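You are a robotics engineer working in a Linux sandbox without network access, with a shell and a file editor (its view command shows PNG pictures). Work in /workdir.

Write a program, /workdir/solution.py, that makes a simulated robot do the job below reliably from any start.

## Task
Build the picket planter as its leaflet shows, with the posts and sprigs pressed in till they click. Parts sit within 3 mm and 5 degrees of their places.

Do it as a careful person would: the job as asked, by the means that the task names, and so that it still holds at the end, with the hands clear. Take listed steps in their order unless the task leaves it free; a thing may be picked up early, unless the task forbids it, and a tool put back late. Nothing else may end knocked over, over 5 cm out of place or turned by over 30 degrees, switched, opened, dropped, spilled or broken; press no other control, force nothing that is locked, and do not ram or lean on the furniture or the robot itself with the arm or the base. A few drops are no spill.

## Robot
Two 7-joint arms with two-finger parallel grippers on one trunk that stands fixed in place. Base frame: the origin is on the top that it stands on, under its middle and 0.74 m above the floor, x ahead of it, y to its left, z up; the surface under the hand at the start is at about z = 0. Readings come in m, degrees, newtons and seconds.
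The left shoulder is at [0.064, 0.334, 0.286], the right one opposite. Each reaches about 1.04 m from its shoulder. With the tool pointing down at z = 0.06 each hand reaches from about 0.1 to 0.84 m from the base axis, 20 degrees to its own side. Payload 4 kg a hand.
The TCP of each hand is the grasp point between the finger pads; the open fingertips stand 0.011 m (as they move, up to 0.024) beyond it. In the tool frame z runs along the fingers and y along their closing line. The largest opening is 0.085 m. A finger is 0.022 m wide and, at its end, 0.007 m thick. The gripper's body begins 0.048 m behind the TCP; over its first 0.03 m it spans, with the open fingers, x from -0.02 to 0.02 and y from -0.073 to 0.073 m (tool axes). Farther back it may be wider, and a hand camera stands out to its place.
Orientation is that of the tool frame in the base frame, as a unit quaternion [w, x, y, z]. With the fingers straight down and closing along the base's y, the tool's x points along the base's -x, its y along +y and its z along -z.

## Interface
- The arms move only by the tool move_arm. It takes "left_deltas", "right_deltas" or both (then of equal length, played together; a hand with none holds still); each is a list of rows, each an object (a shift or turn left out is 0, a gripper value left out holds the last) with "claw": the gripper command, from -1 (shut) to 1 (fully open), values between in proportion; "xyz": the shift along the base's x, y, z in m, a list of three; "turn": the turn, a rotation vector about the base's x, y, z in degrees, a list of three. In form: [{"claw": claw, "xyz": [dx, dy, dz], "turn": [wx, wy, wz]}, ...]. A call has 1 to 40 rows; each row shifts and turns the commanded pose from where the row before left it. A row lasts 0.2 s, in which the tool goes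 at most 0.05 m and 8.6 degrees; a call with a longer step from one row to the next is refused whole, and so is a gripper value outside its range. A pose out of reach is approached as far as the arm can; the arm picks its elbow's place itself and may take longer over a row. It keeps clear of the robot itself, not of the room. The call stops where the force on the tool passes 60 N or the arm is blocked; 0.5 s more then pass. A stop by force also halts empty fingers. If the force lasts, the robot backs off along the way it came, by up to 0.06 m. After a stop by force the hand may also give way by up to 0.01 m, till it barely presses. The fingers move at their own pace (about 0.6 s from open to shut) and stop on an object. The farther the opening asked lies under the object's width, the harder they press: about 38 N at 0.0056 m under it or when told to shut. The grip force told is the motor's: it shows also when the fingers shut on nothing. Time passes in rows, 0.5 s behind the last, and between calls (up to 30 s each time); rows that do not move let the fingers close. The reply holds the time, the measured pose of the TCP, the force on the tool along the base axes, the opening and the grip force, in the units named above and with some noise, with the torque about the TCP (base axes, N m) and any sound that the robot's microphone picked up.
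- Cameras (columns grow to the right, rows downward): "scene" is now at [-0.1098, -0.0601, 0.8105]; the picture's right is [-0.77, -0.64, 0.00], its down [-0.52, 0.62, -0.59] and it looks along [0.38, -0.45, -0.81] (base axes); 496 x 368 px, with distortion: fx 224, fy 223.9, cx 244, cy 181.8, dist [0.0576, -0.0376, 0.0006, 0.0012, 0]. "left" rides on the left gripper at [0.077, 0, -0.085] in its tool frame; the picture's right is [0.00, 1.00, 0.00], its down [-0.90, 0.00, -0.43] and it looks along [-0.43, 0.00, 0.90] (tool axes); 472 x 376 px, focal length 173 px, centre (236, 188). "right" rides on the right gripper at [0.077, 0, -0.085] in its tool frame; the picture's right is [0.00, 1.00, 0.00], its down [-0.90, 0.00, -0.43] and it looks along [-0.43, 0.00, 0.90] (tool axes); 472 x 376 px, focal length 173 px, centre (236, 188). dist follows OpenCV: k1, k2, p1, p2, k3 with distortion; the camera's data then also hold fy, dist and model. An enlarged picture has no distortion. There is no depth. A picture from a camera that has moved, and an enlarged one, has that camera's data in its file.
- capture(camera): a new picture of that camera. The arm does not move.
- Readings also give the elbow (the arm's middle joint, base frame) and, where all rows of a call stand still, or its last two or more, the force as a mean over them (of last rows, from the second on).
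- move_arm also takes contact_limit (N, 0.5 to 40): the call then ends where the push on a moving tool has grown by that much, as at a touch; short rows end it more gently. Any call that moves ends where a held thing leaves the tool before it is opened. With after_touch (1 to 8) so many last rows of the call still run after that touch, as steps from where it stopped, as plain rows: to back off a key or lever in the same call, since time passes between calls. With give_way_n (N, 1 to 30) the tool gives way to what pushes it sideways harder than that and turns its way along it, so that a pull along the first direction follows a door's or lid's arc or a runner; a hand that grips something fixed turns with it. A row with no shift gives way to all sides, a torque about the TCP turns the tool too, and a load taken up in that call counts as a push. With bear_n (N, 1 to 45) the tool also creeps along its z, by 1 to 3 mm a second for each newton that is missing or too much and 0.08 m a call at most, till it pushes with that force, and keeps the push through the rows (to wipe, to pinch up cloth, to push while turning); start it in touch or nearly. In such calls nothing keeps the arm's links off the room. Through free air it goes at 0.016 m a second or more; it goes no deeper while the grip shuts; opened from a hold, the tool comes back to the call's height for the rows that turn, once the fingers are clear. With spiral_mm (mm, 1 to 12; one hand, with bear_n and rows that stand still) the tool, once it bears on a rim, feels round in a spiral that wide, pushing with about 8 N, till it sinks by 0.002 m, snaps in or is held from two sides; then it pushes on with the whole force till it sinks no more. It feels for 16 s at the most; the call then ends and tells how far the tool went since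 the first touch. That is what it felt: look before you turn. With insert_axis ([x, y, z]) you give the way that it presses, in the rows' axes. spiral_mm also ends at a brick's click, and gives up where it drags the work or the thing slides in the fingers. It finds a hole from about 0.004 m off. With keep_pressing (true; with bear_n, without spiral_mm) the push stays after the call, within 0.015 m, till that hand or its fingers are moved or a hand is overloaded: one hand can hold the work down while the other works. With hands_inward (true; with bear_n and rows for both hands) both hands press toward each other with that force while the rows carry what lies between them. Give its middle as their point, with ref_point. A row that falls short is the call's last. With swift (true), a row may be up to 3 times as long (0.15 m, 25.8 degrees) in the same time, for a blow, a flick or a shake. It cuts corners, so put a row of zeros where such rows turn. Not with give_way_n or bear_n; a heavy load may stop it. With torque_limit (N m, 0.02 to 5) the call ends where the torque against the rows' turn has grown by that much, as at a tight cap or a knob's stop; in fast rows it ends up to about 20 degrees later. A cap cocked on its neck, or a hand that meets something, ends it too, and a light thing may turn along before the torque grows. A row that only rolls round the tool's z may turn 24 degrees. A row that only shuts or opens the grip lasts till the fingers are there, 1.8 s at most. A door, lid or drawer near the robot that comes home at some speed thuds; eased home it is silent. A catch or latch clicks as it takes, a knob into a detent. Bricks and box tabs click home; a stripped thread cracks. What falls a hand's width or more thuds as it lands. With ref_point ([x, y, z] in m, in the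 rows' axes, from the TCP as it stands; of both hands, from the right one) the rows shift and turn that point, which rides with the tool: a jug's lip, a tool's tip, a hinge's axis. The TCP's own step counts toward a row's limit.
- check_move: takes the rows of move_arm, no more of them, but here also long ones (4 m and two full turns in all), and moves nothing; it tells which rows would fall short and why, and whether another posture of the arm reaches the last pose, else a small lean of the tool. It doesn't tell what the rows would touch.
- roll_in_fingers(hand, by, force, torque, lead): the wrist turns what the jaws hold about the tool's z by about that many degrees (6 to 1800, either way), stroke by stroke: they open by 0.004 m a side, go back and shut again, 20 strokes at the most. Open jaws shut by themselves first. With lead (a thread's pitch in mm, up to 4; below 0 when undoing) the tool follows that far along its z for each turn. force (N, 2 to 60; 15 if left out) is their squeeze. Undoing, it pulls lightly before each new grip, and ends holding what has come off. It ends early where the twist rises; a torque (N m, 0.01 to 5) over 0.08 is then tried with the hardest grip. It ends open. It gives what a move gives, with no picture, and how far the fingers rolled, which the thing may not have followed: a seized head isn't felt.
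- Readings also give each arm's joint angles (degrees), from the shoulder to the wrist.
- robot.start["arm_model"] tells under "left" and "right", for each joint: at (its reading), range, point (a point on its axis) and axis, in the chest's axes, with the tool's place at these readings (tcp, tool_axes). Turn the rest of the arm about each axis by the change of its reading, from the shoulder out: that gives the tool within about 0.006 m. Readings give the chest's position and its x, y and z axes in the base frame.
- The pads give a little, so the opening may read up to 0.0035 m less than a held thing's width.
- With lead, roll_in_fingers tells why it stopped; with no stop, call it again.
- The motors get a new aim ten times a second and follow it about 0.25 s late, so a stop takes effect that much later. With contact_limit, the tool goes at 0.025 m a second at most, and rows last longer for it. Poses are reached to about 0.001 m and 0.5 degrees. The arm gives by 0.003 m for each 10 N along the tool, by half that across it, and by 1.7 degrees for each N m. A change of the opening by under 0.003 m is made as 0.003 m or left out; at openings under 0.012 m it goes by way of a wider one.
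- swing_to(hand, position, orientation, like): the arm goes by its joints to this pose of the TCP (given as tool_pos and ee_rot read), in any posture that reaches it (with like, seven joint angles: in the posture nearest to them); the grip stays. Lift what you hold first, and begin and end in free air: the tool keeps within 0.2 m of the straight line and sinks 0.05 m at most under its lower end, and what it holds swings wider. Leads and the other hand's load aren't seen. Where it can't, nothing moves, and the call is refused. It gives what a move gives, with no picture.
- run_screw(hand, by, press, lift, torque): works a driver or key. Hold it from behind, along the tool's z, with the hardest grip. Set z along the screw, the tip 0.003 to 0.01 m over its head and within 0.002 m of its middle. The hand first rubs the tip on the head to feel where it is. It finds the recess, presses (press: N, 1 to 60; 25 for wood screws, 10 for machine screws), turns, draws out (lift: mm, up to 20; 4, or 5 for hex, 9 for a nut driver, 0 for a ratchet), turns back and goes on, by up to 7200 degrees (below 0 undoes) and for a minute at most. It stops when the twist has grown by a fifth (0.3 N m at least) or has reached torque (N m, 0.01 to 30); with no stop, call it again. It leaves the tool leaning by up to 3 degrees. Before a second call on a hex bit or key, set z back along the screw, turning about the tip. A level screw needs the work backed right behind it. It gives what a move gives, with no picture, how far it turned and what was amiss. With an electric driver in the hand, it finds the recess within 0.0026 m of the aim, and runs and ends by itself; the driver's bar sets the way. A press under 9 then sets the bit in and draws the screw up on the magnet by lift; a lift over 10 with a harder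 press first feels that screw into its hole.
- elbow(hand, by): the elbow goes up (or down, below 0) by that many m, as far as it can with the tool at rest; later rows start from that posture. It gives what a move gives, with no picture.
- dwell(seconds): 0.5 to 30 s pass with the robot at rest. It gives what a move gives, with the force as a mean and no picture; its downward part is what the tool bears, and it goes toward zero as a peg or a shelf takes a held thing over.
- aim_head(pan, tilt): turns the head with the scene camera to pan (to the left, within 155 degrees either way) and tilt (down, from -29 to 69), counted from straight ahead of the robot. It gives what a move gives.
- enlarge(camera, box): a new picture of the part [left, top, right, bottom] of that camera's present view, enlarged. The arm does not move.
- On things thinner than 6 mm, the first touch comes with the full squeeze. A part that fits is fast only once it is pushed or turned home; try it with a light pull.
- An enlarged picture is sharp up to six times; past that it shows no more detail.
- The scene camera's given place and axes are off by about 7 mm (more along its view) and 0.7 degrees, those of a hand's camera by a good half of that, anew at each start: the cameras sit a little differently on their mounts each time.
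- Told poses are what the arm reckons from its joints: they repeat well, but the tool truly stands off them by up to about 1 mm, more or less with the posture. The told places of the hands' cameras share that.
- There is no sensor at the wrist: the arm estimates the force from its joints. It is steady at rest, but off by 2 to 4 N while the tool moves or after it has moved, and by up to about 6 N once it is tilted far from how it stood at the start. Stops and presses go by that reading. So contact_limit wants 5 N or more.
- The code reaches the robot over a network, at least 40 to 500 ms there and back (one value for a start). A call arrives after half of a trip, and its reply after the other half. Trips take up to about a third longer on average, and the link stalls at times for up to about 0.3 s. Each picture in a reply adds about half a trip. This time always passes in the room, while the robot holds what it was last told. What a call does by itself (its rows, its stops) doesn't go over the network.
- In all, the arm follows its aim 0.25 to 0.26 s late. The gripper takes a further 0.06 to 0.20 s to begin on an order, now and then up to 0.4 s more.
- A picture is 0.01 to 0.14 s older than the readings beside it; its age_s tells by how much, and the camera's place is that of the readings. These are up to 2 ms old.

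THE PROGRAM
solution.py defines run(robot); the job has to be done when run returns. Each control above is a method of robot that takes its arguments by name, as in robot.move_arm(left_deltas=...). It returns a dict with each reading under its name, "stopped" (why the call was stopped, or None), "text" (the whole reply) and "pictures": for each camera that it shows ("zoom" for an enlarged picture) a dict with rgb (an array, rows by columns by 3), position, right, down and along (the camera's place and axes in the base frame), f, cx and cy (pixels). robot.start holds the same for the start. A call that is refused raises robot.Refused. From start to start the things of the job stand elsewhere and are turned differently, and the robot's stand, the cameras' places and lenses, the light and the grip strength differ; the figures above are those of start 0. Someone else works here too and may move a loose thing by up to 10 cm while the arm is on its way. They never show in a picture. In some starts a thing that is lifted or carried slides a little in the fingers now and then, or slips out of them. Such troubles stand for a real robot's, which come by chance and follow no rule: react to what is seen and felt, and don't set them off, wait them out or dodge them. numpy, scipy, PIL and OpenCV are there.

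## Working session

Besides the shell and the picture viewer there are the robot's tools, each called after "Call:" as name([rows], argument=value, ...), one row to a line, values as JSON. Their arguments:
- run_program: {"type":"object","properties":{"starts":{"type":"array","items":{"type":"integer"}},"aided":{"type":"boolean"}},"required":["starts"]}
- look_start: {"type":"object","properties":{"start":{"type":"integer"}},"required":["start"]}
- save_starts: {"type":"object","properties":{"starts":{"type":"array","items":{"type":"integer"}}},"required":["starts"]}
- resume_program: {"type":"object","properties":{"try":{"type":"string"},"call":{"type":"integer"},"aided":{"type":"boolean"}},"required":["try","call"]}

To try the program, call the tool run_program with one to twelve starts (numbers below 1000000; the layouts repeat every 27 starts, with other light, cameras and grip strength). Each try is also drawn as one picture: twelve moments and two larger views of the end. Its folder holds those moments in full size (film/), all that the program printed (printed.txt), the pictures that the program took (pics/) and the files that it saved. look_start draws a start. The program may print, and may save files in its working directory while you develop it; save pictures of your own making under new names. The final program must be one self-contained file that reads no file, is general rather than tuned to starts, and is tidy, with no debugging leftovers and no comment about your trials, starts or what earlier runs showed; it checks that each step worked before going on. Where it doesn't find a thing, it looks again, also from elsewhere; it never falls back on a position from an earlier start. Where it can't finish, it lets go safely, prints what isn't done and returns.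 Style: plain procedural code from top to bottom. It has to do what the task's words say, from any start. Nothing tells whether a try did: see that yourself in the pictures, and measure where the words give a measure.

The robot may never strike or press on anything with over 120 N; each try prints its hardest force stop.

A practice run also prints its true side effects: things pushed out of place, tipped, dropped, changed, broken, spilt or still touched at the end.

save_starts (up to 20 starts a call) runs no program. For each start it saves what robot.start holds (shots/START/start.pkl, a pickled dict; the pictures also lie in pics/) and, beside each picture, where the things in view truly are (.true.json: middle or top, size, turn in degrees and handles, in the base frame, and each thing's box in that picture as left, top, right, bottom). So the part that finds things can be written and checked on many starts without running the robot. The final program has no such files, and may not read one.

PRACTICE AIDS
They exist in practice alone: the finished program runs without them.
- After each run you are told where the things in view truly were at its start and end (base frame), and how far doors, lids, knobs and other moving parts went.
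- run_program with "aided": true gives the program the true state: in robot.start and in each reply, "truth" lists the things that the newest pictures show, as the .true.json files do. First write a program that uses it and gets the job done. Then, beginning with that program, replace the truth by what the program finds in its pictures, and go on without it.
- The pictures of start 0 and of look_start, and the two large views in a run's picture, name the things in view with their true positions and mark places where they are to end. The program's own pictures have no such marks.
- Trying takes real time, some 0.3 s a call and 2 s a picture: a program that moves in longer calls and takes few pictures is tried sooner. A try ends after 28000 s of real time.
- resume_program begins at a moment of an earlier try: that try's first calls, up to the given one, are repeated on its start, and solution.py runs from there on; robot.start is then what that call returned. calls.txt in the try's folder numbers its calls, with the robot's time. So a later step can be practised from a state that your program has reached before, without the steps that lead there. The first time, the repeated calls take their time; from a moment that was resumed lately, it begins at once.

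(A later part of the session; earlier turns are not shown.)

```bash
cd /workdir; cat parts/20_clear.py; cat parts/30_move.py
```

```text
# ---------------------------------------------------------------- keeping clear
# A solid is (frame, half sizes, radius): a box with rounded edges. The robot is a set of balls (x, y, z, radius).

ELBOW_RADIUS = 0.085
LINK_BALLS = [(1, 3, share, 0.06) for share in (0.22, 0.38, 0.54, 0.7, 0.85)] + [(3, 5, 0, ELBOW_RADIUS)] \
    + [(3, 5, share, 0.054) for share in (0.2, 0.4, 0.6, 0.8)] + [(3, 5, 1, 0.062)]
UPPER_ARM = 5
WRIST_BALLS = np.array([[0, 0, -0.255, 0.052], [0, 0, -0.21, 0.044], [0, 0, -0.17, 0.043], [0, 0, -0.135, 0.043],
                        [0, 0, -0.1, 0.043], [0.055, 0.025, -0.153, 0.028], [0.055, -0.025, -0.153, 0.028],
                        [0.077, 0, -0.098, 0.024], [-0.04, 0, -0.103, 0.032]])
JOINT_LEVERS = np.array([0.7, 0.8, 0.45, 0.6, 0.3, 0.4, 0.1])
FULL_OPENING = 0.085


def box(frame, half, radius=0.0):
    return frame, np.array(half, float), radius


def slab(low, high):
    return box(pose(np.add(low, high) / 2), np.subtract(high, low) / 2)


def rod(start, end, radius):
    span = np.subtract(end, start)
    return box(pose(np.add(start, end) / 2, axes_along(span + 1e-9, X)), (0, 0, np.linalg.norm(span) / 2), radius)


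def placed_solids(frame, solids):
    return [(frame @ own, half, radius) for own, half, radius in solids]


def near_pairs(balls, solids, horizon):
    """Which balls may lie within the horizon of which solids, and their distances; below zero where they overlap."""
    frames, halves, radii = (np.array(values) for values in zip(*solids))
    reach = np.linalg.norm(halves, axis=1) + radii + horizon
    i, k = np.nonzero(cdist(balls[:, :3], frames[:, :3, 3]) < reach + balls[:, 3:])
    beyond = np.abs(np.einsum("ni,nij->nj", balls[i, :3] - frames[k, :3, 3], frames[k, :3, :3])) - halves[k]
    outside = np.maximum(beyond, 0)
    inside = np.minimum(np.maximum(np.maximum(beyond[:, 0], beyond[:, 1]), beyond[:, 2]), 0)
    return i, k, np.sqrt(np.einsum("ni,ni->n", outside, outside)) + inside - radii[k] - balls[i, 3]


def gaps(balls, solids, horizon=0.05):
    """Distance from each ball to the nearest solid, up to the horizon."""
    flat = balls.reshape(-1, 4)
    nearest = np.full(len(flat), horizon)
    if len(solids) and len(flat):
        i, _, apart = near_pairs(flat, solids, horizon)
        np.minimum.at(nearest, i, apart)
    return nearest.reshape(balls.shape[:-1])


def ball_row(start, end, radius, count):
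    return np.column_stack([np.linspace(start, end, count), np.full(count, radius)])


def fingertip(width):
    """How far the fingertips stand beyond the TCP."""
    return 0.0245 - 0.0135 * (width / FULL_OPENING) ** 2.3


def finger_balls(width):
    """The fingers and their linkage, in the tool frame."""
    half, tip = width / 2, fingertip(width)
    balls = [(x, half + 0.0035, tip - 0.0035, 0.0036) for x in (-0.0076, 0, 0.0076)]
    balls += [(x, half + 0.0065, tip - z, 0.0068) for x in (-0.0046, 0.0046) for z in (0.012, 0.02, 0.028, 0.036)]
    pivot, palm = np.array([half + 0.008, tip - 0.043]), np.array([0.013, -0.075])
    balls += [(x, *(pivot + share * (palm - pivot)), 0.008) for x in (-0.011, 0, 0.011) for share in (0, 0.2, 0.4)]
    joint, knuckle = np.array([half + 0.026, tip - 0.051]), np.array([0.056 + 0.2 * half, -0.066 - 0.5 * half])
    balls += [(x, *(joint + share * (knuckle - joint)), 0.009) for x in (-0.006, 0.006) for share in (0, 0.33, 0.67, 1)]
    balls += [(0, 0.015, -0.068, 0.023)]
    return np.vstack([balls, np.multiply(balls, [1, -1, 1, 1])])


def hand_balls(width):
    return np.vstack([WRIST_BALLS, finger_balls(width)])


def rough_finger_balls(width):
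    half = width / 2
    return np.array([(0, side * y, z, r) for side in (-1, 1) for y, z, r in
                     ((half + 0.004, 0.006, 0.02), (half + 0.016, -0.025, 0.026), (0.042, -0.065, 0.032))])


def place_balls(frames, balls):
    """Balls given in a frame, for one frame or a stack of them."""
    places = balls[:, :3] @ np.swapaxes(frames[..., :3, :3], -1, -2) + frames[..., None, :3, 3]
    return np.concatenate([places, np.broadcast_to(balls[:, 3:], places.shape[:-1] + (1,))], -1)


def arm_balls(arm, joints, tool_balls):
    tool, points, _ = forward(arm, joints)
    links = np.stack([np.column_stack([points[:, a] + share * (points[:, b] - points[:, a]), np.full(len(tool), r)])
                      for a, b, share, r in LINK_BALLS], 1)
    return np.concatenate([links, place_balls(tool, np.vstack([WRIST_BALLS, tool_balls]))], 1)


def column(arm):
    x, y, z = arm["points"][0, 0], arm["points"][0, 1], arm["points"][1, 2]
    return [rod((x, y, 0), (x, y, z - 0.07), 0.05), rod((x, y, z - 0.03), (x, y, z), 0.068)]


def own_gaps(arm, balls):
    """For each set of an arm's balls, its least distance to itself."""
    upper, hand = balls[:, :UPPER_ARM - 1], balls[:, len(LINK_BALLS):]
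    apart = np.linalg.norm(upper[:, :, None, :3] - hand[:, None, :, :3], axis=-1)
    own = apart - upper[:, :, None, 3] - hand[:, None, :, 3]
    return np.minimum(gaps(balls[:, UPPER_ARM:], column(arm)).min(1), own.min((1, 2)))


def arm_gaps(arm, joints, tool_balls, solids):
    """For each posture, the arm's least distance to the solids and to itself."""
    balls = arm_balls(arm, joints, tool_balls)
    return np.minimum(gaps(balls, solids).min(1), own_gaps(arm, balls))


def gap_tables(arm, joints, tool_balls, solids, horizon):
    """For each posture, the distances of the links (first row) and of the hand (second row) to each of the solids.

    A last column holds the arm's distance to itself, in the first row."""
    balls = arm_balls(arm, joints, tool_balls)
    tables = np.full((len(joints), 2, len(solids) + 1), horizon)
    i, k, apart = near_pairs(balls.reshape(-1, 4), solids, horizon)
    posture, ball = np.divmod(i, balls.shape[1])
    np.minimum.at(tables, (posture, 1 * (ball >= len(LINK_BALLS)), k), apart)
    tables[:, 0, -1] = own_gaps(arm, balls)
    return tables


def arm_solids(arm, joints, tool_balls):
    """An arm at rest, as an obstacle."""
    balls = arm_balls(arm, np.array([joints]), tool_balls)[0]
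    links = [rod(balls[0, :3], balls[UPPER_ARM, :3], 0.06),
             rod(balls[UPPER_ARM, :3], balls[len(LINK_BALLS) - 1, :3], 0.054)]
    rest = np.vstack([balls[UPPER_ARM], balls[len(LINK_BALLS) - 1:]])
    return column(arm) + links + [box(pose(b[:3]), (0, 0, 0), b[3]) for b in rest]


def joint_line(start, end, spacing=0.025):
    count = int(np.radians(np.abs(end - start)) @ JOINT_LEVERS / spacing) + 2
    return np.linspace(start, end, count)


def find_way(arm, start, goal, tool_balls, solids, rng, margins, effort):
    """Postures that lead from start to goal in clear, straight joint moves; None if no way is found.

    The links and the hand keep their margins. Only toward a solid that is nearer at an end may they have less there."""
    ends, wanted, horizon = np.array([start, goal]), np.reshape(margins, (2, 1)), max(margins) + 0.003
    end_gaps = gap_tables(arm, ends, tool_balls, solids, horizon) - 0.003
    lowest_elbow = min(0.5, elbow_heights(arm, ends).min() - 0.03)

    def passable(joints):
        away = np.radians(np.abs(joints[:, None] - ends)) @ JOINT_LEVERS
        least = np.minimum((end_gaps + 0.06 * away[..., None, None]).min(1), wanted)
        clear = (gap_tables(arm, joints, tool_balls, solids, horizon) >= least).all((1, 2))
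        return clear & (elbow_heights(arm, joints) > lowest_elbow)

    def free(a, b):
        line = joint_line(a, b)
        return passable(line[2::5]).all() and passable(line).all() if len(line) > 12 else passable(line).all()

    def reach_out(tree, target):
        nodes = np.array([node for node, _ in tree])
        near = int(np.argmin(np.abs(nodes - target) @ JOINT_LEVERS))
        line = joint_line(nodes[near], target)[:70]
        blocked = np.flatnonzero(~passable(line))
        last = len(line) - 1 if len(blocked) == 0 else blocked[0] - 2
        if last < 1:
            return False
        tree.append((line[last], near))
        return np.allclose(line[last], target)

    def branch(tree):
        way, index = [], len(tree) - 1
        while index is not None:
            way.append(tree[index][0])
            index = tree[index][1]
        return way

    if free(start, goal):
        return [goal]
    trees = [[(start, None)], [(goal, None)]]
    for count in range(effort):
        grown, other = trees[count % 2], trees[1 - count % 2]
        spread = 12 + 0.15 * count
        target = start + rng.uniform(0, 1, 7) * (goal - start) + rng.normal(0, spread, 7)
        size = len(grown)
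        reach_out(grown, np.clip(target, arm["low"] + 8, arm["high"] - 8))
        if len(grown) == size:
            continue
        while True:
            size = len(other)
            if reach_out(other, grown[-1][0]):
                return shorten(branch(trees[0])[::-1] + branch(trees[1])[1:], free, rng)[1:]
            if len(other) == size:
                break
    return None


def shorten(way, free, rng):
    for _ in range(12):
        if len(way) > 2:
            k = int(rng.integers(1, len(way) - 1))
            middle = (way[k - 1] + way[k + 1]) / 2
            if free(way[k - 1], way[k + 1]):
                del way[k]
            elif free(way[k - 1], (way[k] + middle) / 2) and free((way[k] + middle) / 2, way[k + 1]):
                way[k] = (way[k] + middle) / 2
    return way


def roomy_postures(arm, near, spread, tool_balls, solids, rng):
    """Postures with room round them, about `spread` degrees from the given one; the roomiest first."""
    joints = np.clip(near + rng.normal(0, spread, (60, 7)), arm["low"] + 12, arm["high"] - 12)
    room = arm_gaps(arm, joints, tool_balls, solids)
    return [joints[k] for k in np.argsort(-room - 0.05 * elbow_heights(arm, joints)) if room[k] > 0.015]


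def tool_line(start, end, spacing=0.02, degrees=5):
    """Tool poses on the straight way from start to end, without the start."""
    shift, spin = end[:3, 3] - start[:3, 3], rotation_between(start[:3, :3], end[:3, :3])
    count = max(1, int(np.ceil(np.linalg.norm(shift) / spacing)), int(np.ceil(np.linalg.norm(spin) / degrees)))
    return [pose(start[:3, 3] + shift * k / count, turn(spin, k / count) @ start[:3, :3]) for k in range(1, count + 1)]


def rate_postures(arm, poses, solids, tool_balls=np.empty((0, 4))):
    """Postures at the first pose from which the tool can go straight through the others, best first.

    Gives the postures and their merits: 1 where there is ample room to joint limits and obstacles all the way."""
    joints = postures(arm, poses[0])
    first, merit = joints, np.ones(len(joints))
    for target in [poses[0]] + [p for a, b in zip(poses, poses[1:]) for p in tool_line(a, b, 0.045, 12)]:
        if len(joints) == 0:
            break
        before = joints
        joints, reached = settle(arm, joints, target, 3)
        bent = np.minimum((joints[:, 3] - 10) / 15, (arm["high"][3] - joints[:, 3] - 1) / 6)
        limits = np.minimum(joints - arm["low"], arm["high"] - joints)[:, [0, 1, 2, 4, 5, 6]].min(1)
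        merit = np.min([merit, bent, (limits - 3) / 12, arm_gaps(arm, joints, tool_balls, solids) / 0.03], 0)
        keep = reached & (merit > 0) & (np.abs(joints - before).max(1) < 30)
        first, joints, merit = first[keep], joints[keep], merit[keep]
    merit = merit - 0.6 * (0.71 - elbow_heights(arm, first))
    order = np.argsort(-merit)
    return first[order], merit[order]


# ---------------------------------------------------------------- moving

# Ways to plan a swing, the safest first: detour (degrees), margins of the links and of the hand (m), search effort.
SWING_PLANS = [(0, 0.025, 0.06, 100), (0, 0.025, 0.04, 200), (20, 0.025, 0.04, 100), (0, 0.02, 0.025, 700),
               (0, 0.012, 0.015, 700), (15, 0.015, 0.02, 700), (30, 0.012, 0.015, 700), (45, 0.008, 0.01, 700)]


def command(job, control, **arguments):
    """Calls one of the robot's controls and keeps its readings."""
    reply = getattr(job["robot"], control)(**arguments)
    job["readings"].update({key: value for key, value in reply.items() if key.startswith(HANDS)})
    job["clicked"] |= "snap" in str(reply.get("heard"))
    if "left the tool" in str(reply.get("stopped")) and holding_hand(job):
        command(job, "dwell", seconds=1.5)
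        raise Trouble("the part has left the fingers")
    return reply


def tool_pose(job, hand):
    w, x, y, z = job["readings"][hand + "_ee_rot"]
    return pose(job["readings"][hand + "_tool_pos"], Rotation.from_quat([x, y, z, w]).as_matrix())


def joint_angles(job, hand):
    return np.array(job["readings"][hand + "_joint angles"], float)


def opening(job, hand):
    return job["readings"][hand + "_opening"]


def force(job, hand):
    return np.array(job["readings"][hand + "_contact_force"])


def carried_balls(job, hand):
    """The fingers and what they hold, roughly, in the tool frame."""
    balls = rough_finger_balls(opening(job, hand))
    held = job["held"][hand]
    return balls if held is None else np.vstack([balls, place_balls(held["grip"], MODELS[held["kind"]]["balls"])])


def other_arm(job, hand):
    other = OTHER[hand]
    return arm_solids(job["arms"][other], joint_angles(job, other), carried_balls(job, other))


def both_columns(job):
    return [solid for arm in job["arms"].values() for solid in column(arm)]


def crowds_other_arm(job, hand, tools, width, least=0.015):
    """Whether the hand, at these poses, is so near the other arm's shoulder that the robot won't swing that arm."""
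    return gaps(place_balls(tools, hand_balls(width)), column(job["arms"][OTHER[hand]])).min(-1) < least


def variety(job, count):
    """Chance costs that grow with each trouble, so that a step that failed is tried in another way."""
    return job["rng"].uniform(0, min(0.35 * job["troubles"], 1.2), count)


def swing_once(job, hand, joints):
    target = forward(job["arms"][hand], joints[None])[0][0]
    x, y, z, w = Rotation.from_matrix(target[:3, :3]).as_quat().tolist()
    reply = command(job, "swing_to", hand=hand, position=target[:3, 3].tolist(), orientation=[w, x, y, z],
                    like=joints.tolist())
    job["aim"][hand] = tool_pose(job, hand) if reply["stopped"] else target
    if reply["stopped"]:
        raise Trouble(f"the {hand} arm was stopped on its way: {reply['stopped']}")


def is_plain_swing(arm, start, end):
    """Whether the robot takes this joint move as it is: the tool keeps near its line, and nothing sinks much."""
    tools, points, _ = forward(arm, np.linspace(start, end, 11))
    places, heights = tools[:, :3, 3], points[:, [3, 5], 2]
    first, last = places[0, 2], places[-1, 2]
    stray = np.linalg.norm(places - np.linspace(places[0], places[-1], 11), axis=1).max()
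    sink = np.minimum(heights[0] - max(first - last, 0), last + 0.15) - heights
    return stray < 0.12 and places[:, 2].min() > min(first, last) - 0.03 and sink.max() < 0.04


def swing_straight(job, hand, goal):
    """A straight joint move, in as many pieces as the robot needs; tells whether the arm kept to it."""
    arm, line = job["arms"][hand], np.linspace(joint_angles(job, hand), goal, 25)[1:]
    longest = len(line)
    while len(line):
        start = joint_angles(job, hand)
        count = next((k for k in range(min(longest, len(line)), 1, -1) if is_plain_swing(arm, start, line[k - 1])), 1)
        try:
            swing_once(job, hand, line[count - 1])
        except job["robot"].Refused:
            if count == 1 or np.abs(line[count - 1] - start).max() < 10:
                return False
            longest = count // 2
            continue
        if np.abs(joint_angles(job, hand) - line[count - 1]).max() > 20:
            return False
        line = line[count:]
    return True


def swing(job, hand, goals):
    """Takes the arm, on a clear way, to the first of these postures that it can get to; with a wide berth if it can."""
    crowding = [side for side in HANDS if crowds_other_arm(job, side, tool_pose(job, side), opening(job, side))]
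    if crowding == [OTHER[hand]]:
        park(job, OTHER[hand])
    arm, solids = job["arms"][hand], obstacles(job) + other_arm(job, hand)
    wall_room = arm["points"][3, 1] - ELBOW_RADIUS - (job["edge"] - WALL_GAP)
    for detour, link_margin, hand_margin, effort in SWING_PLANS:
        margins = (min(link_margin, wall_room - 0.005), hand_margin)
        for goal in goals:
            start, balls = joint_angles(job, hand), carried_balls(job, hand)
            between = roomy_postures(arm, (start + goal) / 2, detour, balls, solids, job["rng"])[:1] if detour else []
            stops = [start, *between, goal]
            ways = [find_way(arm, a, b, balls, solids, job["rng"], margins, effort) for a, b in zip(stops, stops[1:])]
            if None not in ways and all(swing_straight(job, hand, corner) for corner in itertools.chain(*ways)):
                return
    raise Trouble(f"the {hand} arm found no clear way")


def ranked_postures(job, hand, poses, solids=None):
    """Postures for going through the poses, the best and nearest first."""
    if solids is None:
        solids = obstacles(job) + other_arm(job, hand)
    joints, merit = rate_postures(job["arms"][hand], poses, solids)
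    order = np.argsort(np.abs(joints - joint_angles(job, hand)).sum(1) / 1500 - merit)
    return joints[order], merit[order]


def go_to(job, hand, poses, solids=None):
    """Swings to the first pose, in a posture that suits the poses after it."""
    joints, _ = ranked_postures(job, hand, poses, solids)
    swing(job, hand, joints[:5])


def glide(job, hand, target, step=0.03, **options):
    """Moves the tool straight to a pose. job["aim"] follows the pose that the arm is told to hold."""
    start = job["aim"][hand]
    shift, spin = target[:3, 3] - start[:3, 3], rotation_between(start[:3, :3], target[:3, :3])
    count = min(40, len(tool_line(start, target, step, 6)))
    row = {"xyz": (shift / count).tolist(), "turn": (spin / count).tolist()}
    reply = command(job, "move_arm", **{hand + "_deltas": [row] * count}, **options)
    tool = tool_pose(job, hand)
    if reply["stopped"]:
        share = np.clip((tool[:3, 3] - start[:3, 3]) @ shift / max(shift @ shift, 1e-9), 0, 1)
        target = pose(start[:3, 3] + share * shift, turn(spin, share) @ start[:3, :3])
    short_by = np.linalg.norm(tool[:3, 3] - target[:3, 3]) - 0.0004 * np.linalg.norm(force(job, hand))
    job["aim"][hand] = tool if short_by > 0.004 else target
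    return reply


def travel(job, hand, target, step=0.03, **options):
    """Glides through free air, and checks that the tool got there."""
    reply = glide(job, hand, target, step, **options)
    if reply["stopped"] or job["aim"][hand] is not target:
        raise Trouble(f"the {hand} hand did not get through: {reply['stopped'] or 'out of reach'}")


def creep(job, hand, target):
    """A short move, reckoned from where the tool is measured to be; it makes up for the joints' friction."""
    job["aim"][hand] = tool_pose(job, hand)
    travel(job, hand, target)


def claw_for(width):
    return float(np.clip(2 * width / FULL_OPENING - 1, -1, 1))


def set_fingers(job, hand, width):
    return command(job, "move_arm", **{hand + "_deltas": [{"claw": claw_for(width)}]})
```

```bash
cd /workdir; cat parts/60_plan.py
```

```text
# ---------------------------------------------------------------- planning grasps
# A grasp holds the tool's pose in the part's frame. Only "final" grasps can put a part into the planter.

def grasp_at(pinch, rot, width, depth, cost, zone, margin=0.012, final=False):
    """Fingers that come `margin` wider than `width` and close round the pinch point, their tips `depth` beyond it."""
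    tool = pose(np.subtract(pinch, (fingertip(width) - depth) * rot[:, 2]), rot)
    return {"tool": tool, "pinch": np.array(pinch), "width": width, "open": width + margin,
            "cost": cost, "zone": zone, "final": final}


def leaning(lean, sideways=0):
    """The tool's axes when it points at the part's foot, leaning about its closing line."""
    return turn(Y, lean) @ DOWN @ turn(X, sideways)


def lean_cost(lean):
    return (lean / 45) ** 2 + 0.4 * (lean > 0)


def sprig_grasps(kind):
    head, width, depth = SPRIG_LEAVES[kind] + HEAD, 0.031, 0.007
    if kind == "blossom":
        head, width, depth = head + 0.005, 0.029, 0.009
    grasps = []
    leans = [(a, 0) for a in range(-120, 121, 12)] + [(a, b) for a in range(-36, 1, 12) for b in (-12, 12)]
    for lean, sideways in leans:
        rot, sine, final = leaning(lean, sideways), np.sin(np.radians(lean)), -48 <= lean <= 0
        cost = 0.7 * lean_cost(lean) + abs(sideways) / 10 if final else 0.2
        pinch = head * Z + 0.004 * sine * rot[:, 0]
        grasps.append(grasp_at(pinch, rot, width, depth + 0.003 * abs(sine), cost, "top", 0.014, final))
    for height in sorted({0.048, SPRIG_LEAVES[kind] - 0.021}):
        for lean in (75, 90, 105, 120, 135, 150):
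            grasps += [grasp_at(height * Z, leaning(side * lean), 0.006, 0.008, abs(lean - 95) / 150, "low", 0.02)
                       for side in (-1, 1)]
    for lean in (-135, -120, -105, -90, -75, 75, 90, 105, 120, 135):
        grasps += [grasp_at(height * Z, leaning(lean), 0.006, 0.0055, 0.6 + (height < SPRIG_PEG) / 2, "low", 0.008)
                   for height in (0.009, 0.044, SPRIG_LEAVES[kind] - 0.014)]
    grasps += [grasp_at(head * Z, leaning(side * lean), width, 0.005, 0.6, "top", 0.008)
               for lean in range(45, 121, 15) for side in (-1, 1)]
    return grasps


def post_grasps():
    grasps = [grasp_at(0.085 * Z, leaning(lean), 0.018, 0.016, lean_cost(lean), "top", 0.01, final=True)
              for lean in range(-40, 31, 10)]
    for lean in (60, 75, 90, 105, 120):
        grasps += [grasp_at(height * Z, leaning(side * angle), 0.018, 0.007, abs(lean - 90) / 100, zone)
                   for side in (-1, 1) for height, zone, angle in ((0.082, "top", lean - 15), (0.03, "low", lean + 15))]
    return grasps


def panel_grasps():
    grasps = [grasp_at((x * np.sign(lean), 0, 0.061), leaning(lean), 0.008, 0.011, lean_cost(lean) + 8 * x, "top",
                       final=True)
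              for lean in range(-40, 31, 10) for x in ((0, 0.02, 0.036) if abs(lean) > 15 else (0,))]
    grasps += [grasp_at((0, 0, 0.012), leaning(lean), 0.008, 0.01, 0.1, "low") for lean in (150, 180, 210)]
    for lean in (-25, -12, 0, 12, 25):
        for roll in (0, 180):
            rot = turn(X, lean) @ np.column_stack([Z, X, Y]) @ turn(Z, roll)
            grasps += [grasp_at(height * Z, rot, 0.025, 0.0022 - abs(lean) / 9000, 0.1 + abs(lean) / 25, "flat", 0.007)
                       for height in (0.036, 0.082)]
    return grasps


def clear_of_part(kind, grasp):
    """Whether the open hand stays off the part; the panel's solids don't show the gaps between its pickets."""
    hand = place_balls(grasp["tool"], hand_balls(grasp["open"]))
    return grasp["zone"] == "flat" or gaps(hand, MODELS[kind]["solids"]).min() > 0.001


GRASPS = {kind: [grasp for grasp in grasps if clear_of_part(kind, grasp)] for kind, grasps in
          {"post": post_grasps(), "panel": panel_grasps(),
           **{kind: sprig_grasps(kind) for kind in SPRIG_LEAVES}}.items()}


def backed(tool, distance):
    return shifted(tool, -distance * tool[:3, 2])


def turns_of(kind):
    return np.array([turned(Z, angle) for angle in MODELS[kind]["turns"]])


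def parked_solids(job, hand):
    return arm_solids(job["arms"][hand], PARKED[hand], rough_finger_balls(FULL_OPENING))


def best_option(job, hand, tools, width, way_of, solids, costs=0.0):
    """Among the tool poses, the cheapest at which the fingers have room and the arm can go its way."""
    arm = job["arms"][hand]
    span = np.linalg.norm(tools[:, :3, 3] - 0.3095 * tools[:, :3, 2] - arm["points"][1], axis=1)
    stations = np.stack([tools @ pose(-back * Z) for back in (0, 0.015, 0.04)], 1)
    raised = np.stack([pose(up * Z) @ tools for up in (0, 0.055, 0.11)], 1)
    room = gaps(place_balls(stations, hand_balls(width)), solids + both_columns(job), 0.01).min((1, 2))
    berth = gaps(place_balls(raised, hand_balls(width)), both_columns(job), 0.03).min((1, 2))
    costs = costs + 0.7 * (1 - room / 0.01) ** 2 + (1 - berth / 0.03) ** 2 + 0.8 * np.abs(span - 0.47) + variety(job, 1)
    best = None
    for k in [k for k in np.argsort(costs) if room[k] > 0.001 and berth[k] > -0.008 and 0.23 < span[k] < 0.74][:8]:
        if best is not None and costs[k] > best["cost"] - 0.15:
            break
        way = way_of(tools[k])
        joints, merit = rate_postures(arm, way, solids + parked_solids(job, OTHER[hand]))
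        if len(joints) and (best is None or costs[k] + 0.8 * (1 - merit[0]) < best["cost"]):
            best = {"hand": hand, "tool": tools[k], "way": way, "cost": costs[k] + 0.8 * (1 - merit[0])}
    return best


def cheapest(options):
    return min(filter(None, options), key=lambda option: option["cost"], default=None)


def is_upright(part):
    return part["frame"][2, 2] > 0.95


def lift_for(part):
    return 0.11 if part["kind"] in ("post", "panel") else 0.06 if is_upright(part) else 0.09


def pick_option(job, hand, part, grasp, solids):
    tools = part["frame"] @ turns_of(part["kind"]) @ grasp["tool"]
    costs = 2.5 * tools[:, 2, 1] ** 2
    for tried in job["failed"]:
        costs += 1.5 * np.exp(-(np.linalg.norm(tools[:, :3, 3] - tried[:3, 3], axis=1) / 0.02) ** 2)
    option = best_option(job, hand, tools, grasp["open"],
                         lambda tool: [backed(tool, 0.07), tool, shifted(tool, lift_for(part) * Z)], solids, costs)
    return option and dict(option, grasp=grasp)


def hover_shift(job, place):
    """From a part's place to where it is held for a look: up, and away from the other sprigs or a near shoulder."""
    kind, frame = PLACES[place]
    if kind in SPRIG_LEAVES:
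        return 0.1 * Z + 0.35 * job["base"][:3, :3] @ (frame[:3, 3] * [1, 1, 0])
    away = min(((carry(job["base"], frame[:3, 3]) - arm["points"][0]) * [1, 1, 0] for arm in job["arms"].values()),
               key=np.linalg.norm)
    return (0.06 if kind == "post" else 0.108) * Z + np.clip(0.15 - np.linalg.norm(away), 0, 0.04) * unit(away)


def place_option(job, hand, place, grasp, solids, grip=None):
    kind, frame = PLACES[place]
    tools = job["base"] @ frame @ turns_of(kind) @ (grasp["tool"] if grip is None else inverse(grip))
    shifts = (hover_shift(job, place), hover_shift(job, place) * Z, -0.008 * Z)
    tools = tools[~crowds_other_arm(job, hand, pose(shifts[0]) @ tools, grasp["width"], 0.02)]
    blind = ~in_plain_sight(carry(job["base"] @ frame, 0.06 * Z), (tools @ CAMERA_MOUNT)[:, :3, 3] + 0.03 * Z, solids)
    option = best_option(job, hand, tools, grasp["open"] - 0.005,
                         lambda tool: [*(shifted(tool, by) for by in shifts), backed(tool, 0.05)], solids, 0.4 * blind)
    return option and dict(option, grasp=grasp)


def press_option(job, place):
    """How the tips of shut fingers can press on the top of a part."""
    kind, frame = PLACES[place]
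    pinch = MODELS[kind]["top"] * Z + 0.0035 * Y
    leans = np.array([0, -15, -30])
    on_top = [grasp_at(pinch, leaning(lean), 0, 0, 0, "top")["tool"] for lean in leans]
    tools = np.concatenate([job["base"] @ frame @ turned(Z, spin) @ on_top for spin in range(0, 360, 30)])
    solids = obstacles(but_for(job, place))
    options = [best_option(job, hand, tools, 0, lambda tool: [shifted(tool, 0.05 * Z), shifted(tool, -0.004 * Z)],
                           solids, np.tile(lean_cost(leans), 12))
               for hand in HANDS]
    return cheapest(options)


def rest_option(job, hand):
    """How the held part can be laid, as flat as may be, on a free spot of the table."""
    held, rng, solids = job["held"][hand], job["rng"], obstacles(job)
    model, count = MODELS[held["kind"]], 2500
    others = solids[1:] + [keep_out(job)] + both_columns(job)
    for tilt in (88, 60, 30, 0):
        frames = np.tile(np.eye(4), (count, 1, 1))
        frames[:, :3, :3] = spin_matrices(Z, rng.uniform(0, 2 * np.pi, count)) @ turn(X, tilt)
        spots = rng.uniform((0.05, job["edge"] + 0.05, 0), (job["far"] - 0.08, job["border"], 0), (count, 3))
        frames[:, :3, 3] = spots - frames[:, :3, :3] @ model["middle"]
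        frames[:, 2, 3] -= (carry(frames[0], model["balls"][:, :3])[:, 2] - model["balls"][:, 3]).min()
        room = gaps(place_balls(frames, model["balls"]), others).min(1)
        costs = 2 * (1 - room / 0.05) ** 2 + 1.5 * np.linalg.norm(spots - (0.35, job["edge"] + 0.4, 0), axis=1)
        best = [k for k in np.argsort(costs) if room[k] > 0.008][:60]
        tools = (frames[best, None] @ turns_of(held["kind"]) @ inverse(held["grip"])).reshape(-1, 4, 4)
        costs = np.repeat(costs[best], len(model["turns"])) + 0.5 * (1 + tools[:, 2, 2]) + 2.5 * tools[:, 2, 1] ** 2
        option = best and best_option(job, hand, tools, held["grasp"]["open"],
                                      lambda tool: [shifted(tool, 0.09 * Z), tool, backed(tool, 0.07)], solids, costs)
        if option:
            return option
    return None


def hand_gaps(kind, tool, width, grasp):
    """For each turn of the part, the room between a hand that holds it and one that comes for the grasp."""
    holder = place_balls(tool, hand_balls(width + 0.012))
    comer = place_balls(np.stack([turns_of(kind) @ backed(grasp["tool"], back) for back in (0, 0.03)], 1),
                        hand_balls(grasp["open"]))
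    comer = comer.reshape(len(comer), -1, 4)
    return np.array([(cdist(balls[:, :3], holder[:, :3]) - balls[:, 3:] - holder[:, 3]).min() for balls in comer])


def can_pass(kind, held, grasp):
    return held["zone"] != grasp["zone"] and hand_gaps(kind, held["tool"], held["width"], grasp).max() > 0.006


def passes_between(kind, start, end):
    """The hands and grasps by which a part gets from one option's hold to another's; None if there is no such chain."""
    if start["hand"] != end["hand"]:
        return [end] if can_pass(kind, start["grasp"], end["grasp"]) else None
    if start["grasp"] is end["grasp"]:
        return []
    for middle in sorted(GRASPS[kind], key=lambda grasp: grasp["cost"]):
        if can_pass(kind, start["grasp"], middle) and can_pass(kind, middle, end["grasp"]):
            return [{"hand": OTHER[start["hand"]], "grasp": middle}, end]
    return None


def pick_cost(grasp):
    return 0.2 if grasp["final"] else grasp["cost"]


def best_route(kind, starts, ends):
    """The cheapest way from one of the holds in `starts` to one in `ends`, as (cost, start, passes, end), or None."""
    routes = []
    for start, end in itertools.product(starts, ends):
        same_hand, same_grasp = start["hand"] == end["hand"], start["grasp"] is end["grasp"]
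        extra = 0 if same_hand and same_grasp else (1.8 if same_hand else 1.1) + pick_cost(start["grasp"])
        routes.append((start["cost"] + end["cost"] + end["grasp"]["cost"] + extra, start, end))
    for cost, start, end in sorted(routes, key=lambda route: route[0])[:60]:
        passes = passes_between(kind, start, end)
        if passes is not None:
            return cost, start, passes, end
    return None


def pick_options(job, part, give):
    solids = obstacles(job, part, give)
    grasps = [grasp for grasp in GRASPS[part["kind"]] if grasp["zone"] == "top" or not is_upright(part)]
    return [option for hand in HANDS for grasp in grasps if (option := pick_option(job, hand, part, grasp, solids))]


def place_options(job, place, spared=None):
    solids = obstacles(job, spared)
    grasps = [grasp for grasp in GRASPS[PLACES[place][0]] if grasp["final"]]
    return [option for hand in HANDS for grasp in grasps if (option := place_option(job, hand, place, grasp, solids))]


def plan_pass(job, giver, grasp):
    """A meeting in free air at which the other hand can take the held part with this grasp.

    Gives the posture of the giving arm, the part's frame and the pose of the taking tool."""
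    taker, held, rng = OTHER[giver], job["held"][giver], job["rng"]
    room = hand_gaps(held["kind"], inverse(held["grip"]), held["grasp"]["width"], grasp)
    turns = turns_of(held["kind"])[room > min(0.02, room.max() - 0.002)]
    count = 6000
    frames = np.tile(np.eye(4), (count, 1, 1))
    frames[:, :3, :3] = Rotation.random(count, rng).as_matrix()
    middle = np.clip(job["edge"] + 0.35, -0.22, 0)
    places = rng.uniform((0.3, middle - 0.08, 0.22), (0.45, middle + 0.08, 0.4), (count, 3))
    frames[:, :3, 3] = places - frames[:, :3, :3] @ MODELS[held["kind"]]["middle"]
    tools = {giver: frames @ inverse(held["grip"]),
             taker: frames @ turns[rng.integers(len(turns), size=count)] @ grasp["tool"]}
    wrists = {hand: tool[:, :3, 3] - 0.33 * tool[:, :3, 2] for hand, tool in tools.items()}
    costs = places[:, 2] + np.maximum(0, 0.4 - (wrists["left"] - wrists["right"])[:, 1]) * 3
    for hand, wrist in wrists.items():
        span = np.linalg.norm(wrist - job["arms"][hand]["points"][1], axis=1)
        costs += (np.maximum(0, np.abs(span - 0.46) - 0.1) + np.maximum(0, 0.33 - wrist[:, 2])
                  + np.maximum(0, job["edge"] + 0.12 - wrist[:, 1])) * 6
    costs += turn_angles(tool_pose(job, giver), tools[giver]) / 900
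    solids, meetings = obstacles(job), []
    for k in np.argsort(costs)[:80]:
        give, take = tools[giver][k], tools[taker][k]
        give_joints, give_merit = rate_postures(job["arms"][giver], [give, backed(give, 0.07)],
                                                solids + parked_solids(job, taker), carried_balls(job, giver))
        if len(give_joints):
            best = np.argmin(np.abs(give_joints - joint_angles(job, giver)).sum(1) / 1500 - give_merit)
            giving = arm_solids(job["arms"][giver], give_joints[best], rough_finger_balls(held["grasp"]["open"]))
            take_joints, take_merit = rate_postures(job["arms"][taker], [backed(take, 0.07), take], solids + giving)
            if len(take_joints):
                meetings.append((costs[k] - give_merit[best] - take_merit[0], give_joints[best], frames[k], take))
        if len(meetings) == 8:
            break
    if not meetings:
        raise Trouble(f"the hands found no place to pass the {held['kind']}")
    return min(meetings, key=lambda meeting: meeting[0])[1:]


# ---------------------------------------------------------------- choosing what to pick up

def part_gap(part, solids, lift=0.0):
    return gaps(place_balls(shifted(part["frame"], lift * Z), MODELS[part["kind"]]["balls"]), solids, 0.1).min()


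def part_solids(part):
    return placed_solids(part["frame"], MODELS[part["kind"]]["solids"])


def is_covered(job, part):
    """Whether another loose part lies on this one."""
    solids = [solid for other in job["loose"] if other is not part and not is_upright(other)
              for solid in part_solids(other)]
    return min(part_gap(part, solids, lift) for lift in (0.015, 0.03, 0.045)) < min(part_gap(part, solids), 0) - 0.004


def in_the_way(job):
    """The loose parts that lie where others are to go."""
    solids = [solid for place, (kind, frame) in enumerate(PLACES) if place not in job["built"]
              for solid in part_solids({"kind": kind, "frame": job["base"] @ frame})]
    return [part for part in job["loose"] if part_gap(part, solids) < 0.004]


def neighbours(job, parts):
    solids = [solid for part in parts for solid in part_solids(part)]
    return [other for other in job["loose"]
            if not is_upright(other) and all(other is not part for part in parts) and part_gap(other, solids) < 0.025]


def best_pick(job, part, ends, gives):
    """The best way to pick a part up, with its way into the planter in mind if `ends` are given.

    Where there is no other way, the fingers may brush lying sprigs aside, by one of the `gives` (m)."""
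    for level, give in enumerate(gives):
        starts = pick_options(job, part, give)
        route = best_route(part["kind"], starts, ends) if ends else None
        if route:
            pick = dict(route[1], cost=route[0])
        else:
            pick = cheapest(dict(start, cost=start["cost"] + pick_cost(start["grasp"]) + 3) for start in starts)
        if pick:
            return dict(pick, part=part, frame=part["frame"], ends=ends, give=give, cost=pick["cost"] + level)
    return None


def choose_pick(job, place):
    """What to pick up next: a part that is in the way, one for this place, or one that hems those in."""
    kind = PLACES[place][0]
    ends, wanted = place_options(job, place), [part for part in job["loose"] if part["kind"] == kind]
    blocking = in_the_way(job) or [part for part in job["loose"] if not ends and place_options(job, place, part)]
    for gives in ((0, 0.004), (0.004, 0.03)):
        for parts in (blocking, neighbours(job, blocking), wanted, neighbours(job, wanted)):
            pick = cheapest(best_pick(job, part, ends if part["kind"] == kind else [], gives)
                            for part in parts if gives[0] or not is_covered(job, part))
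            if pick:
                return pick
    raise Trouble(f"no {kind} can be reached" if wanted else f"no {kind} was found")
```

```bash
cd /workdir; cat parts/80_main.py; cat parts/72_take.py
```

```text
# ---------------------------------------------------------------- the job

def open_places(job):
    """The places still to be filled in the leaflet's present step."""
    left = [place for place in range(len(PLACES)) if place not in job["built"]]
    return [place for place in left if PLACES[place][0] == PLACES[left[0]][0]]


def next_step(job):
    """Does one thing: picks a part up, passes it to the other hand, sets it in, or lays it down.

    Each trouble puts another place first, and counts against the present hold."""
    hand, places = holding_hand(job), np.roll(open_places(job), -job["troubles"]).tolist()
    if hand is None:
        pick_up(job, choose_pick(job, places[0]))
        return
    held = job["held"][hand]
    for place in places if held["kind"] == PLACES[places[0]][0] and held["troubles"] < TRIES_PER_HOLD else []:
        ends = [end for end in place_options(job, place) if end["hand"] != hand or end["grasp"] is not held["grasp"]]
        direct = held["grasp"]["final"] and place_option(job, hand, place, held["grasp"], obstacles(job), held["grip"])
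        if direct:
            ends.append(dict(direct, cost=direct["cost"] + 0.7 * held["troubles"]))
        route = best_route(held["kind"], [{"hand": hand, "grasp": held["grasp"], "cost": 0}], ends)
        if route:
            passes = route[2]
            if passes:
                pass_over(job, hand, passes[0]["grasp"])
            else:
                set_in(job, hand, place)
            return
    lay_down(job, hand)


def draw_back(job, hand):
    """Gets a hand from among the things into free air: straight up if it holds a part, else along its fingers."""
    tool = job["aim"][hand] = tool_pose(job, hand)
    balls = place_balls(tool, carried_balls(job, hand))
    if job["held"][hand]:
        if gaps(balls, obstacles(job)).min() < 0.04:
            glide(job, hand, shifted(tool, 0.1 * Z), 0.005, contact_limit=15)
    elif gaps(balls, obstacles(job) + other_arm(job, hand)).min() < 0.005:
        glide(job, hand, backed(tool, 0.06), 0.005, contact_limit=15)


def free_hands(job):
    """Sees whether a held part is still there, and gets both hands into free air, an empty one first."""
    for hand in HANDS:
        if job["held"][hand] and has_lost(job, hand):
            job["held"][hand] = None
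    for hand in sorted(HANDS, key=lambda hand: hand == holding_hand(job)):
        draw_back(job, hand)


def recover(job):
    """After trouble: frees the hands and looks where everything is now."""
    free_hands(job)
    survey_again(job)


def attempt(job, step, *arguments):
    """Runs a step and tells whether it worked. If not, prints why and counts that, also against the present hold."""
    try:
        step(job, *arguments)
    except (Trouble, ValueError, job["robot"].Refused) as trouble:
        print(f"Trouble: {trouble}.")
        for counter in filter(None, (job, *job["held"].values())):
            counter["troubles"] += 1
        return False
    return True


def build(job):
    """Goes on step by step till the planter is built, or till too much has failed since the last part went in."""
    steps, went_well = 0, True
    while open_places(job) and job["troubles"] < 10 and steps < 40:
        count = len(job["built"])
        went_well = (went_well or attempt(job, recover)) and attempt(job, next_step)
        steps += 1
        if len(job["built"]) > count:
            job["troubles"] = steps = 0


def leave_off(job):
    """Lays down what a hand still holds, and takes both hands well away."""
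    for _ in range(3):
        attempt(job, free_hands)
        if holding_hand(job):
            attempt(job, lay_down, holding_hand(job))
        if not holding_hand(job) and all([attempt(job, park, hand) for hand in HANDS]):
            return


def run(robot):
    job = new_job(robot)
    if any(attempt(job, first_survey, slant) for slant in (0, 0, 20, 30, 10)):
        build(job)
    if job["edge"] is not None:
        leave_off(job)
    left = [kind for place, (kind, _) in enumerate(PLACES) if place not in job["built"]]
    print("Not done, still to be set in: " + ", ".join(left) if left else "The planter is built.")


# ---------------------------------------------------------------- picking up, passing over and laying down

def refit(job, part, views, reach=10):
    """Fits a loose part to new views near where it was; gives the share of its edges that fit."""
    kind, frame = part["kind"], part["frame"]
    for view in views:
        view["hiders"] = placed_pieces(job["base"], planter_shape(job)["pieces"])
    if kind not in SPRIG_LEAVES:
        tip = 1.5 if "slot" in part else 4
        frame, share = fit_shape(MODELS[kind]["shape"], frame, views, (reach, reach, tip, tip, tip, reach * 0.6),
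                                 pose(carry(frame, MODELS[kind]["middle"])))
    elif is_upright(part):
        frame, share = fit_sprig(views, kind, frame, (6, 6, 4, 3, 3))
    else:
        frame, share = fit_lying(views, kind, frame, reach)
    if share > GOOD_FIT:
        part["frame"] = frame
    return share


def study(job, hand, part):
    """Looks closely at a part that lies, a little from its side; by this hand's camera if it can. Gives the view."""
    kind, middle = part["kind"], carry(part["frame"], MODELS[part["kind"]]["middle"])
    points, side = extent(kind, part["frame"]), axes_along(Z, part["frame"][:3, 2])[:, 1]
    side = side * np.sign(side @ ((0.3, job["edge"] + 0.6, 0) - middle))
    for camera in (hand, OTHER[hand]):
        park(job, OTHER[camera])
        choices = outlooks(job, camera, points, 0.22, toward=[Z + 0.55 * side], screens=obstacles(job, part)[1:])
        if choices:
            break
    swing(job, camera, choices)
    view = close_up(job, camera, points, 0.04)
    if refit(job, part, [view], 14) < GOOD_FIT:
        raise Trouble(f"the {kind} is not where it was")
    return view


def reach_in(job, hand, tool):
    """Brings the open fingers round a part, gently."""
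    travel(job, hand, backed(tool, 0.035))
    glide(job, hand, tool, 0.003, contact_limit=7)
    if np.linalg.norm(tool_pose(job, hand)[:3, 3] - tool[:3, 3]) > 0.004:
        glide(job, hand, backed(tool, 0.07))
        raise Trouble("the fingers met something on their way to the part")


def take_hold(job, hand, kind, frame, grasp):
    set_fingers(job, hand, 0)
    if not 0.5 * grasp["width"] < opening(job, hand) < grasp["width"] + 0.005:
        set_fingers(job, hand, grasp["open"])
        glide(job, hand, backed(job["aim"][hand], 0.07))
        raise Trouble(f"the fingers did not shut on the {kind}")
    grip = inverse(tool_pose(job, hand)) @ frame
    job["held"][hand] = {"kind": kind, "grasp": grasp, "grip": shifted(grip, -carry(grip, grasp["pinch"]) * Y),
                         "troubles": 0}


def let_go(job, hand, back=0.07):
    """Opens the fingers a little and draws them back along their length."""
    held, job["held"][hand] = job["held"][hand], None
    set_fingers(job, hand, held["grasp"]["open"] - 0.003)
    glide(job, hand, backed(job["aim"][hand], back), 0.015)


def line_up(job, option, views):
    """Brings the open hand before the part and looks at it again; gives the tool pose at which to grasp it."""
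    hand, part = option["hand"], option["part"]
    park(job, OTHER[hand])
    set_fingers(job, hand, option["grasp"]["open"])
    go_to(job, hand, option["way"], obstacles(job, part, option["give"]) + other_arm(job, hand))
    views.append(close_up(job, hand, extent(part["kind"], part["frame"]), 0.035))
    share = refit(job, part, views, 8 if len(views) > 1 else 10)
    if share < GOOD_FIT or fit_share(part["kind"], part["frame"], views[-1]) < 0.75 * GOOD_FIT:
        raise Trouble(f"the {part['kind']} is not where it was")
    return following(part["kind"], option["frame"], part["frame"]) @ option["tool"]


def pick_up(job, option):
    part = option["part"]
    views = [] if is_upright(part) else [study(job, option["hand"], part)]
    for _ in range(3):
        if views:
            option = best_pick(job, part, option["ends"], (option["give"], option["give"] + 0.003)) or option
        hand, grasp = option["hand"], option["grasp"]
        job["failed"].append(option["tool"])
        tool = line_up(job, option, views)
        job["failed"].pop()
        solids = obstacles(job, part, option["give"] + 0.002)
        if gaps(place_balls(tool, hand_balls(grasp["open"])), solids).min() > -0.0015:
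            break
    job["failed"].append(tool)
    reach_in(job, hand, tool)
    take_hold(job, hand, part["kind"], part["frame"], grasp)
    job["loose"] = [other for other in job["loose"] if other is not part]
    travel(job, hand, shifted(tool, 0.02 * Z), 0.005)
    travel(job, hand, shifted(tool, lift_for(part) * Z))
    check_hold(job, hand)
    job["failed"].pop()


def pass_over(job, giver, grasp):
    """The other hand takes the held part over, with this grasp."""
    taker, kind = OTHER[giver], job["held"][giver]["kind"]
    joints, planned, tool = plan_pass(job, giver, grasp)
    park(job, taker)
    swing(job, giver, [joints])
    before = held_frame(job, giver)
    tool = following(kind, planned, before) @ tool
    set_fingers(job, taker, grasp["open"])
    go_to(job, taker, [backed(tool, 0.08), tool])
    if not measure_grip(job, giver, [close_up(job, hand, extent(kind, before), 0.03) for hand in HANDS]):
        seek_in_fingers(job, giver)
        raise Trouble(f"the {kind} is not as it was in the fingers")
    frame = held_frame(job, giver)
    reach_in(job, taker, following(kind, before, frame) @ tool)
    take_hold(job, taker, kind, frame, grasp)
    let_go(job, giver)
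    check_hold(job, taker)


def lay_down(job, hand):
    """Lays the held part on a free spot of the table."""
    kind, option = job["held"][hand]["kind"], rest_option(job, hand)
    if option is None:
        raise Trouble(f"there is no free spot for the {kind}")
    park(job, OTHER[hand])
    go_to(job, hand, option["way"])
    if not glide(job, hand, shifted(option["tool"], 0.02 * Z), 0.005, contact_limit=7)["stopped"]:
        glide(job, hand, shifted(option["tool"], -0.003 * Z), 0.002, contact_limit=6)
    job["loose"].append({"kind": kind, "frame": held_frame(job, hand)})
    let_go(job, hand)
```

```bash
cd /workdir; cat parts/50_room.py; cat t_dry.py
```

```text
# ---------------------------------------------------------------- the room

POLE = [rod((0.0, 0, 0.06), (-0.14, 0, 0.78), 0.028), rod((-0.125, -0.02, 0.81), (-0.125, -0.02, 0.81), 0.11),
        slab((-0.08, -0.03, 0), (0.088, 0.03, 0.068)), rod((0, 0, 0), (0, 0, 0.01), 0.048)]
WALL_GAP = 0.012
MAPPED_STRIP = 0.25
PARKED = {"left": np.array([0.0, -28, 0, 75, 0, 85, 100]), "right": np.array([0.0, -28, 0, 75, 0, 85, -100])}


def table_grid(xs, ys, height=0.0):
    return np.stack([*np.meshgrid(xs, ys, indexing="ij"), np.full((len(xs), len(ys)), height)], -1)


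def is_wood(rgb):
    red, green, _ = tints(rgb)
    return (red > 0.11) & (red < 0.6) & (green > 0.17) & (red + green > 0.38)


def table_edge(view):
    """The y of the table's right edge, beside which the wall stands."""
    xs, ys = np.arange(-0.1, 0.72, 0.005), np.arange(0.0, -1.3, -0.005)
    wood = ndimage.binary_opening(is_wood(sample(view["rgb"], project(view, table_grid(xs, ys)))), np.ones((3, 3)))
    columns = np.flatnonzero(wood.sum(0) > 8)
    return ys[columns.max()] if len(columns) > 30 else None


def next_door(job):
    """Other people's things beyond the border: blocked off as a whole, but for the strip along it once it is mapped."""
    if job["clutter"] is None:
        start = job["leaflet"][1, 3] + 0.3
        solids = [slab((0.05, job["border"] + y, 0), (2, 2, top)) for y, top in ((0, 0.11), (0.12, 0.18))]
    else:
        start = job["border"] + MAPPED_STRIP
        solids = job["clutter"] + [slab((0.05, start, 0), (2, 2, 0.18))]
    return solids + [box(pose((0.52, start + 1, 0), turn(Y, 19)) @ pose((0.1, 0, 0.16)), (0.1, 1, 0.2))]


def obstacles(job, spared=None, give=0.0):
    """The table, then everything else but the arms, what they hold and the spared part.

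    Lying sprigs count as thinner by `give`."""
    solids = [slab((-1, -2, -1), (2, 2, 0)),
              slab((-2, -3, -1), (2, job["edge"] - WALL_GAP, 2)),
              slab((job["far"] + WALL_GAP, -2, -1), (2, 2, 2)),
              slab((-2, -3, -1), (2, job["edge"] - WALL_GAP / 2, 0.1))] + POLE
    if job["leaflet"] is None:
        return solids + [slab((-0.1, -2, 0), (2, 2, 0.225)), slab((0.57, -2, 0), (2, 2, 0.3))]
    solids += next_door(job)
    for name in ("base", "rack", "holder", "leaflet"):
        if job[name] is not None:
            solids += placed_solids(job[name], MODELS[name]["solids"])
    for part in job["loose"] + built_parts(job):
        if part is not spared:
            soft = give * (part["kind"] in SPRIG_LEAVES and not is_upright(part))
            solids += [(frame, half, radius - soft) for frame, half, radius in part_solids(part)]
    return solids


def keep_out(job):
    """The room that the finished planter takes."""
    return box(job["base"], (0.095, 0.095, 0.25))


def built_parts(job):
    return [{"kind": PLACES[k][0], "frame": job["base"] @ PLACES[k][1]} for k in job["built"]]


def is_fenced(job):
    return any(PLACES[place][0] == "panel" for place in job["built"])


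def but_for(job, place):
    """The job as it would be without the part at this place."""
    return dict(job, built=[other for other in job["built"] if other != place])


def park(job, hand):
    if np.abs(joint_angles(job, hand) - PARKED[hand])[:6].max() > 5:
        swing(job, hand, [np.append(PARKED[hand][:6], np.clip(joint_angles(job, hand)[6], -150, 150))])


def joined_shape(name, parts):
    """A thing with the parts that stand in it (kinds and frames in its own frame) as one shape."""
    pieces, edges = list(MODELS[name]["shape"]["pieces"]), [MODELS[name]["shape"]["edges"]]
    for kind, frame in parts:
        shape = MODELS[kind]["shape"]
        pieces += placed_pieces(frame, shape["pieces"])
        if kind not in SPRIG_LEAVES:
            edges.append(np.hstack([carry(frame, shape["edges"][:, :3]), shape["edges"][:, 3:] @ frame[:3, :3].T]))
    return {"pieces": pieces, "edges": np.vstack(edges), "turned": []}


def planter_shape(job):
    return joined_shape("base", [PLACES[place] for place in job["built"]])
"""kinematic dry run of whole jobs; logs every swing problem"""
import sys,glob,time,copy,pickle
import lib
from fake import *
class Dry(Fake):
    def swing_to(s,hand,position,orientation,like): s.n+=1; return s.out(hand,np.array(like))
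    def move_arm(s,**k):
        job=s.job; hand='left' if 'left_deltas' in k else 'right'; rows=k[hand+'_deltas']; q=joint_angles(job,hand); T=job['aim'][hand].copy(); r={}
        for row in rows:
            if 'claw' in row: r[hand+'_opening']=(row['claw']+1)/2*FULL_OPENING
            if 'xyz' in row:
                T=pose(T[:3,3]+row['xyz'],Rotation.from_rotvec(np.radians(row.get('turn',[0,0,0]))).as_matrix()@T[:3,:3]); q=settle(job['arms'][hand],q[None],T)[0][0]
        return dict(s.out(hand,q),**r)
def take_hold(job,hand,kind,frame,grasp):
    job['readings'][hand+'_opening']=grasp['width']; grip=inverse(tool_pose(job,hand))@frame
    job['held'][hand]={'kind':kind,'grasp':grasp,'grip':shifted(grip,-carry(grip,grasp['pinch'])*Y),'troubles':0}
def lower_in(job,hand,place): glide(job,hand,home_pose(job,hand,place)); job['clicked']=True
for n,f in dict(close_up=lambda *a,**k:{'frame':np.eye(4),'camera':''},refit=lambda *a,**k:1,fit_share=lambda *a:1,measure_grip=lambda *a:True,sight_part=lambda *a,**k:True,is_seated=lambda *a:True,press=lambda *a:None,take_hold=take_hold,lower_in=lower_in,without=lambda v,*a:v).items(): setattr(lib,n,f)
LOG=[]; _swing=lib.swing
def swing(job,hand,goals):
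    LOG.append((copy.deepcopy({k:v for k,v in job.items() if k not in ('robot',)}),hand,np.array(goals))); _swing(job,hand,goals)
lib.swing=swing
def firsts():
    got={}
    for d in sorted(glob.glob('runs/034_*'))+sorted(glob.glob('runs/029_*'))+sorted(glob.glob('runs/028_*')):
        fs=sorted(glob.glob(d+'/job_*.pkl'),key=lambda f:int(f.split('_')[-1][:-4])); lay=int(d.split('start')[1])%27
        if fs and lay not in got: got[lay]=fs[0]
    return got
if __name__=='__main__':
    part=int(sys.argv[1]); tag=sys.argv[2]
    for lay,f in sorted(firsts().items())[part::2]:
        job=load(f); job['robot']=Dry(job); LOG.clear(); t=time.time(); job.setdefault('far',0.685)
        for step in range(80):
            if not open_places(job) or job['troubles']>5: break
            n=len(job['built'])
            if not attempt(job,lib.next_step): attempt(job,lib.free_hands)
            if len(job['built'])>n: job['troubles']=0
            if step in (17,22): attempt(job,lib.overview,WORK_AREA)
        attempt(job,lib.leave_off)
        print(lay,f,'edge %.3f'%job['edge'],'built',len(job['built']),'swings',len(LOG),'calls',job['robot'].n,'t %.0f'%(time.time()-t),flush=True)
        pickle.dump(LOG,open('tmp/dry_%s_%d.pkl'%(tag,lay),'wb'))
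```

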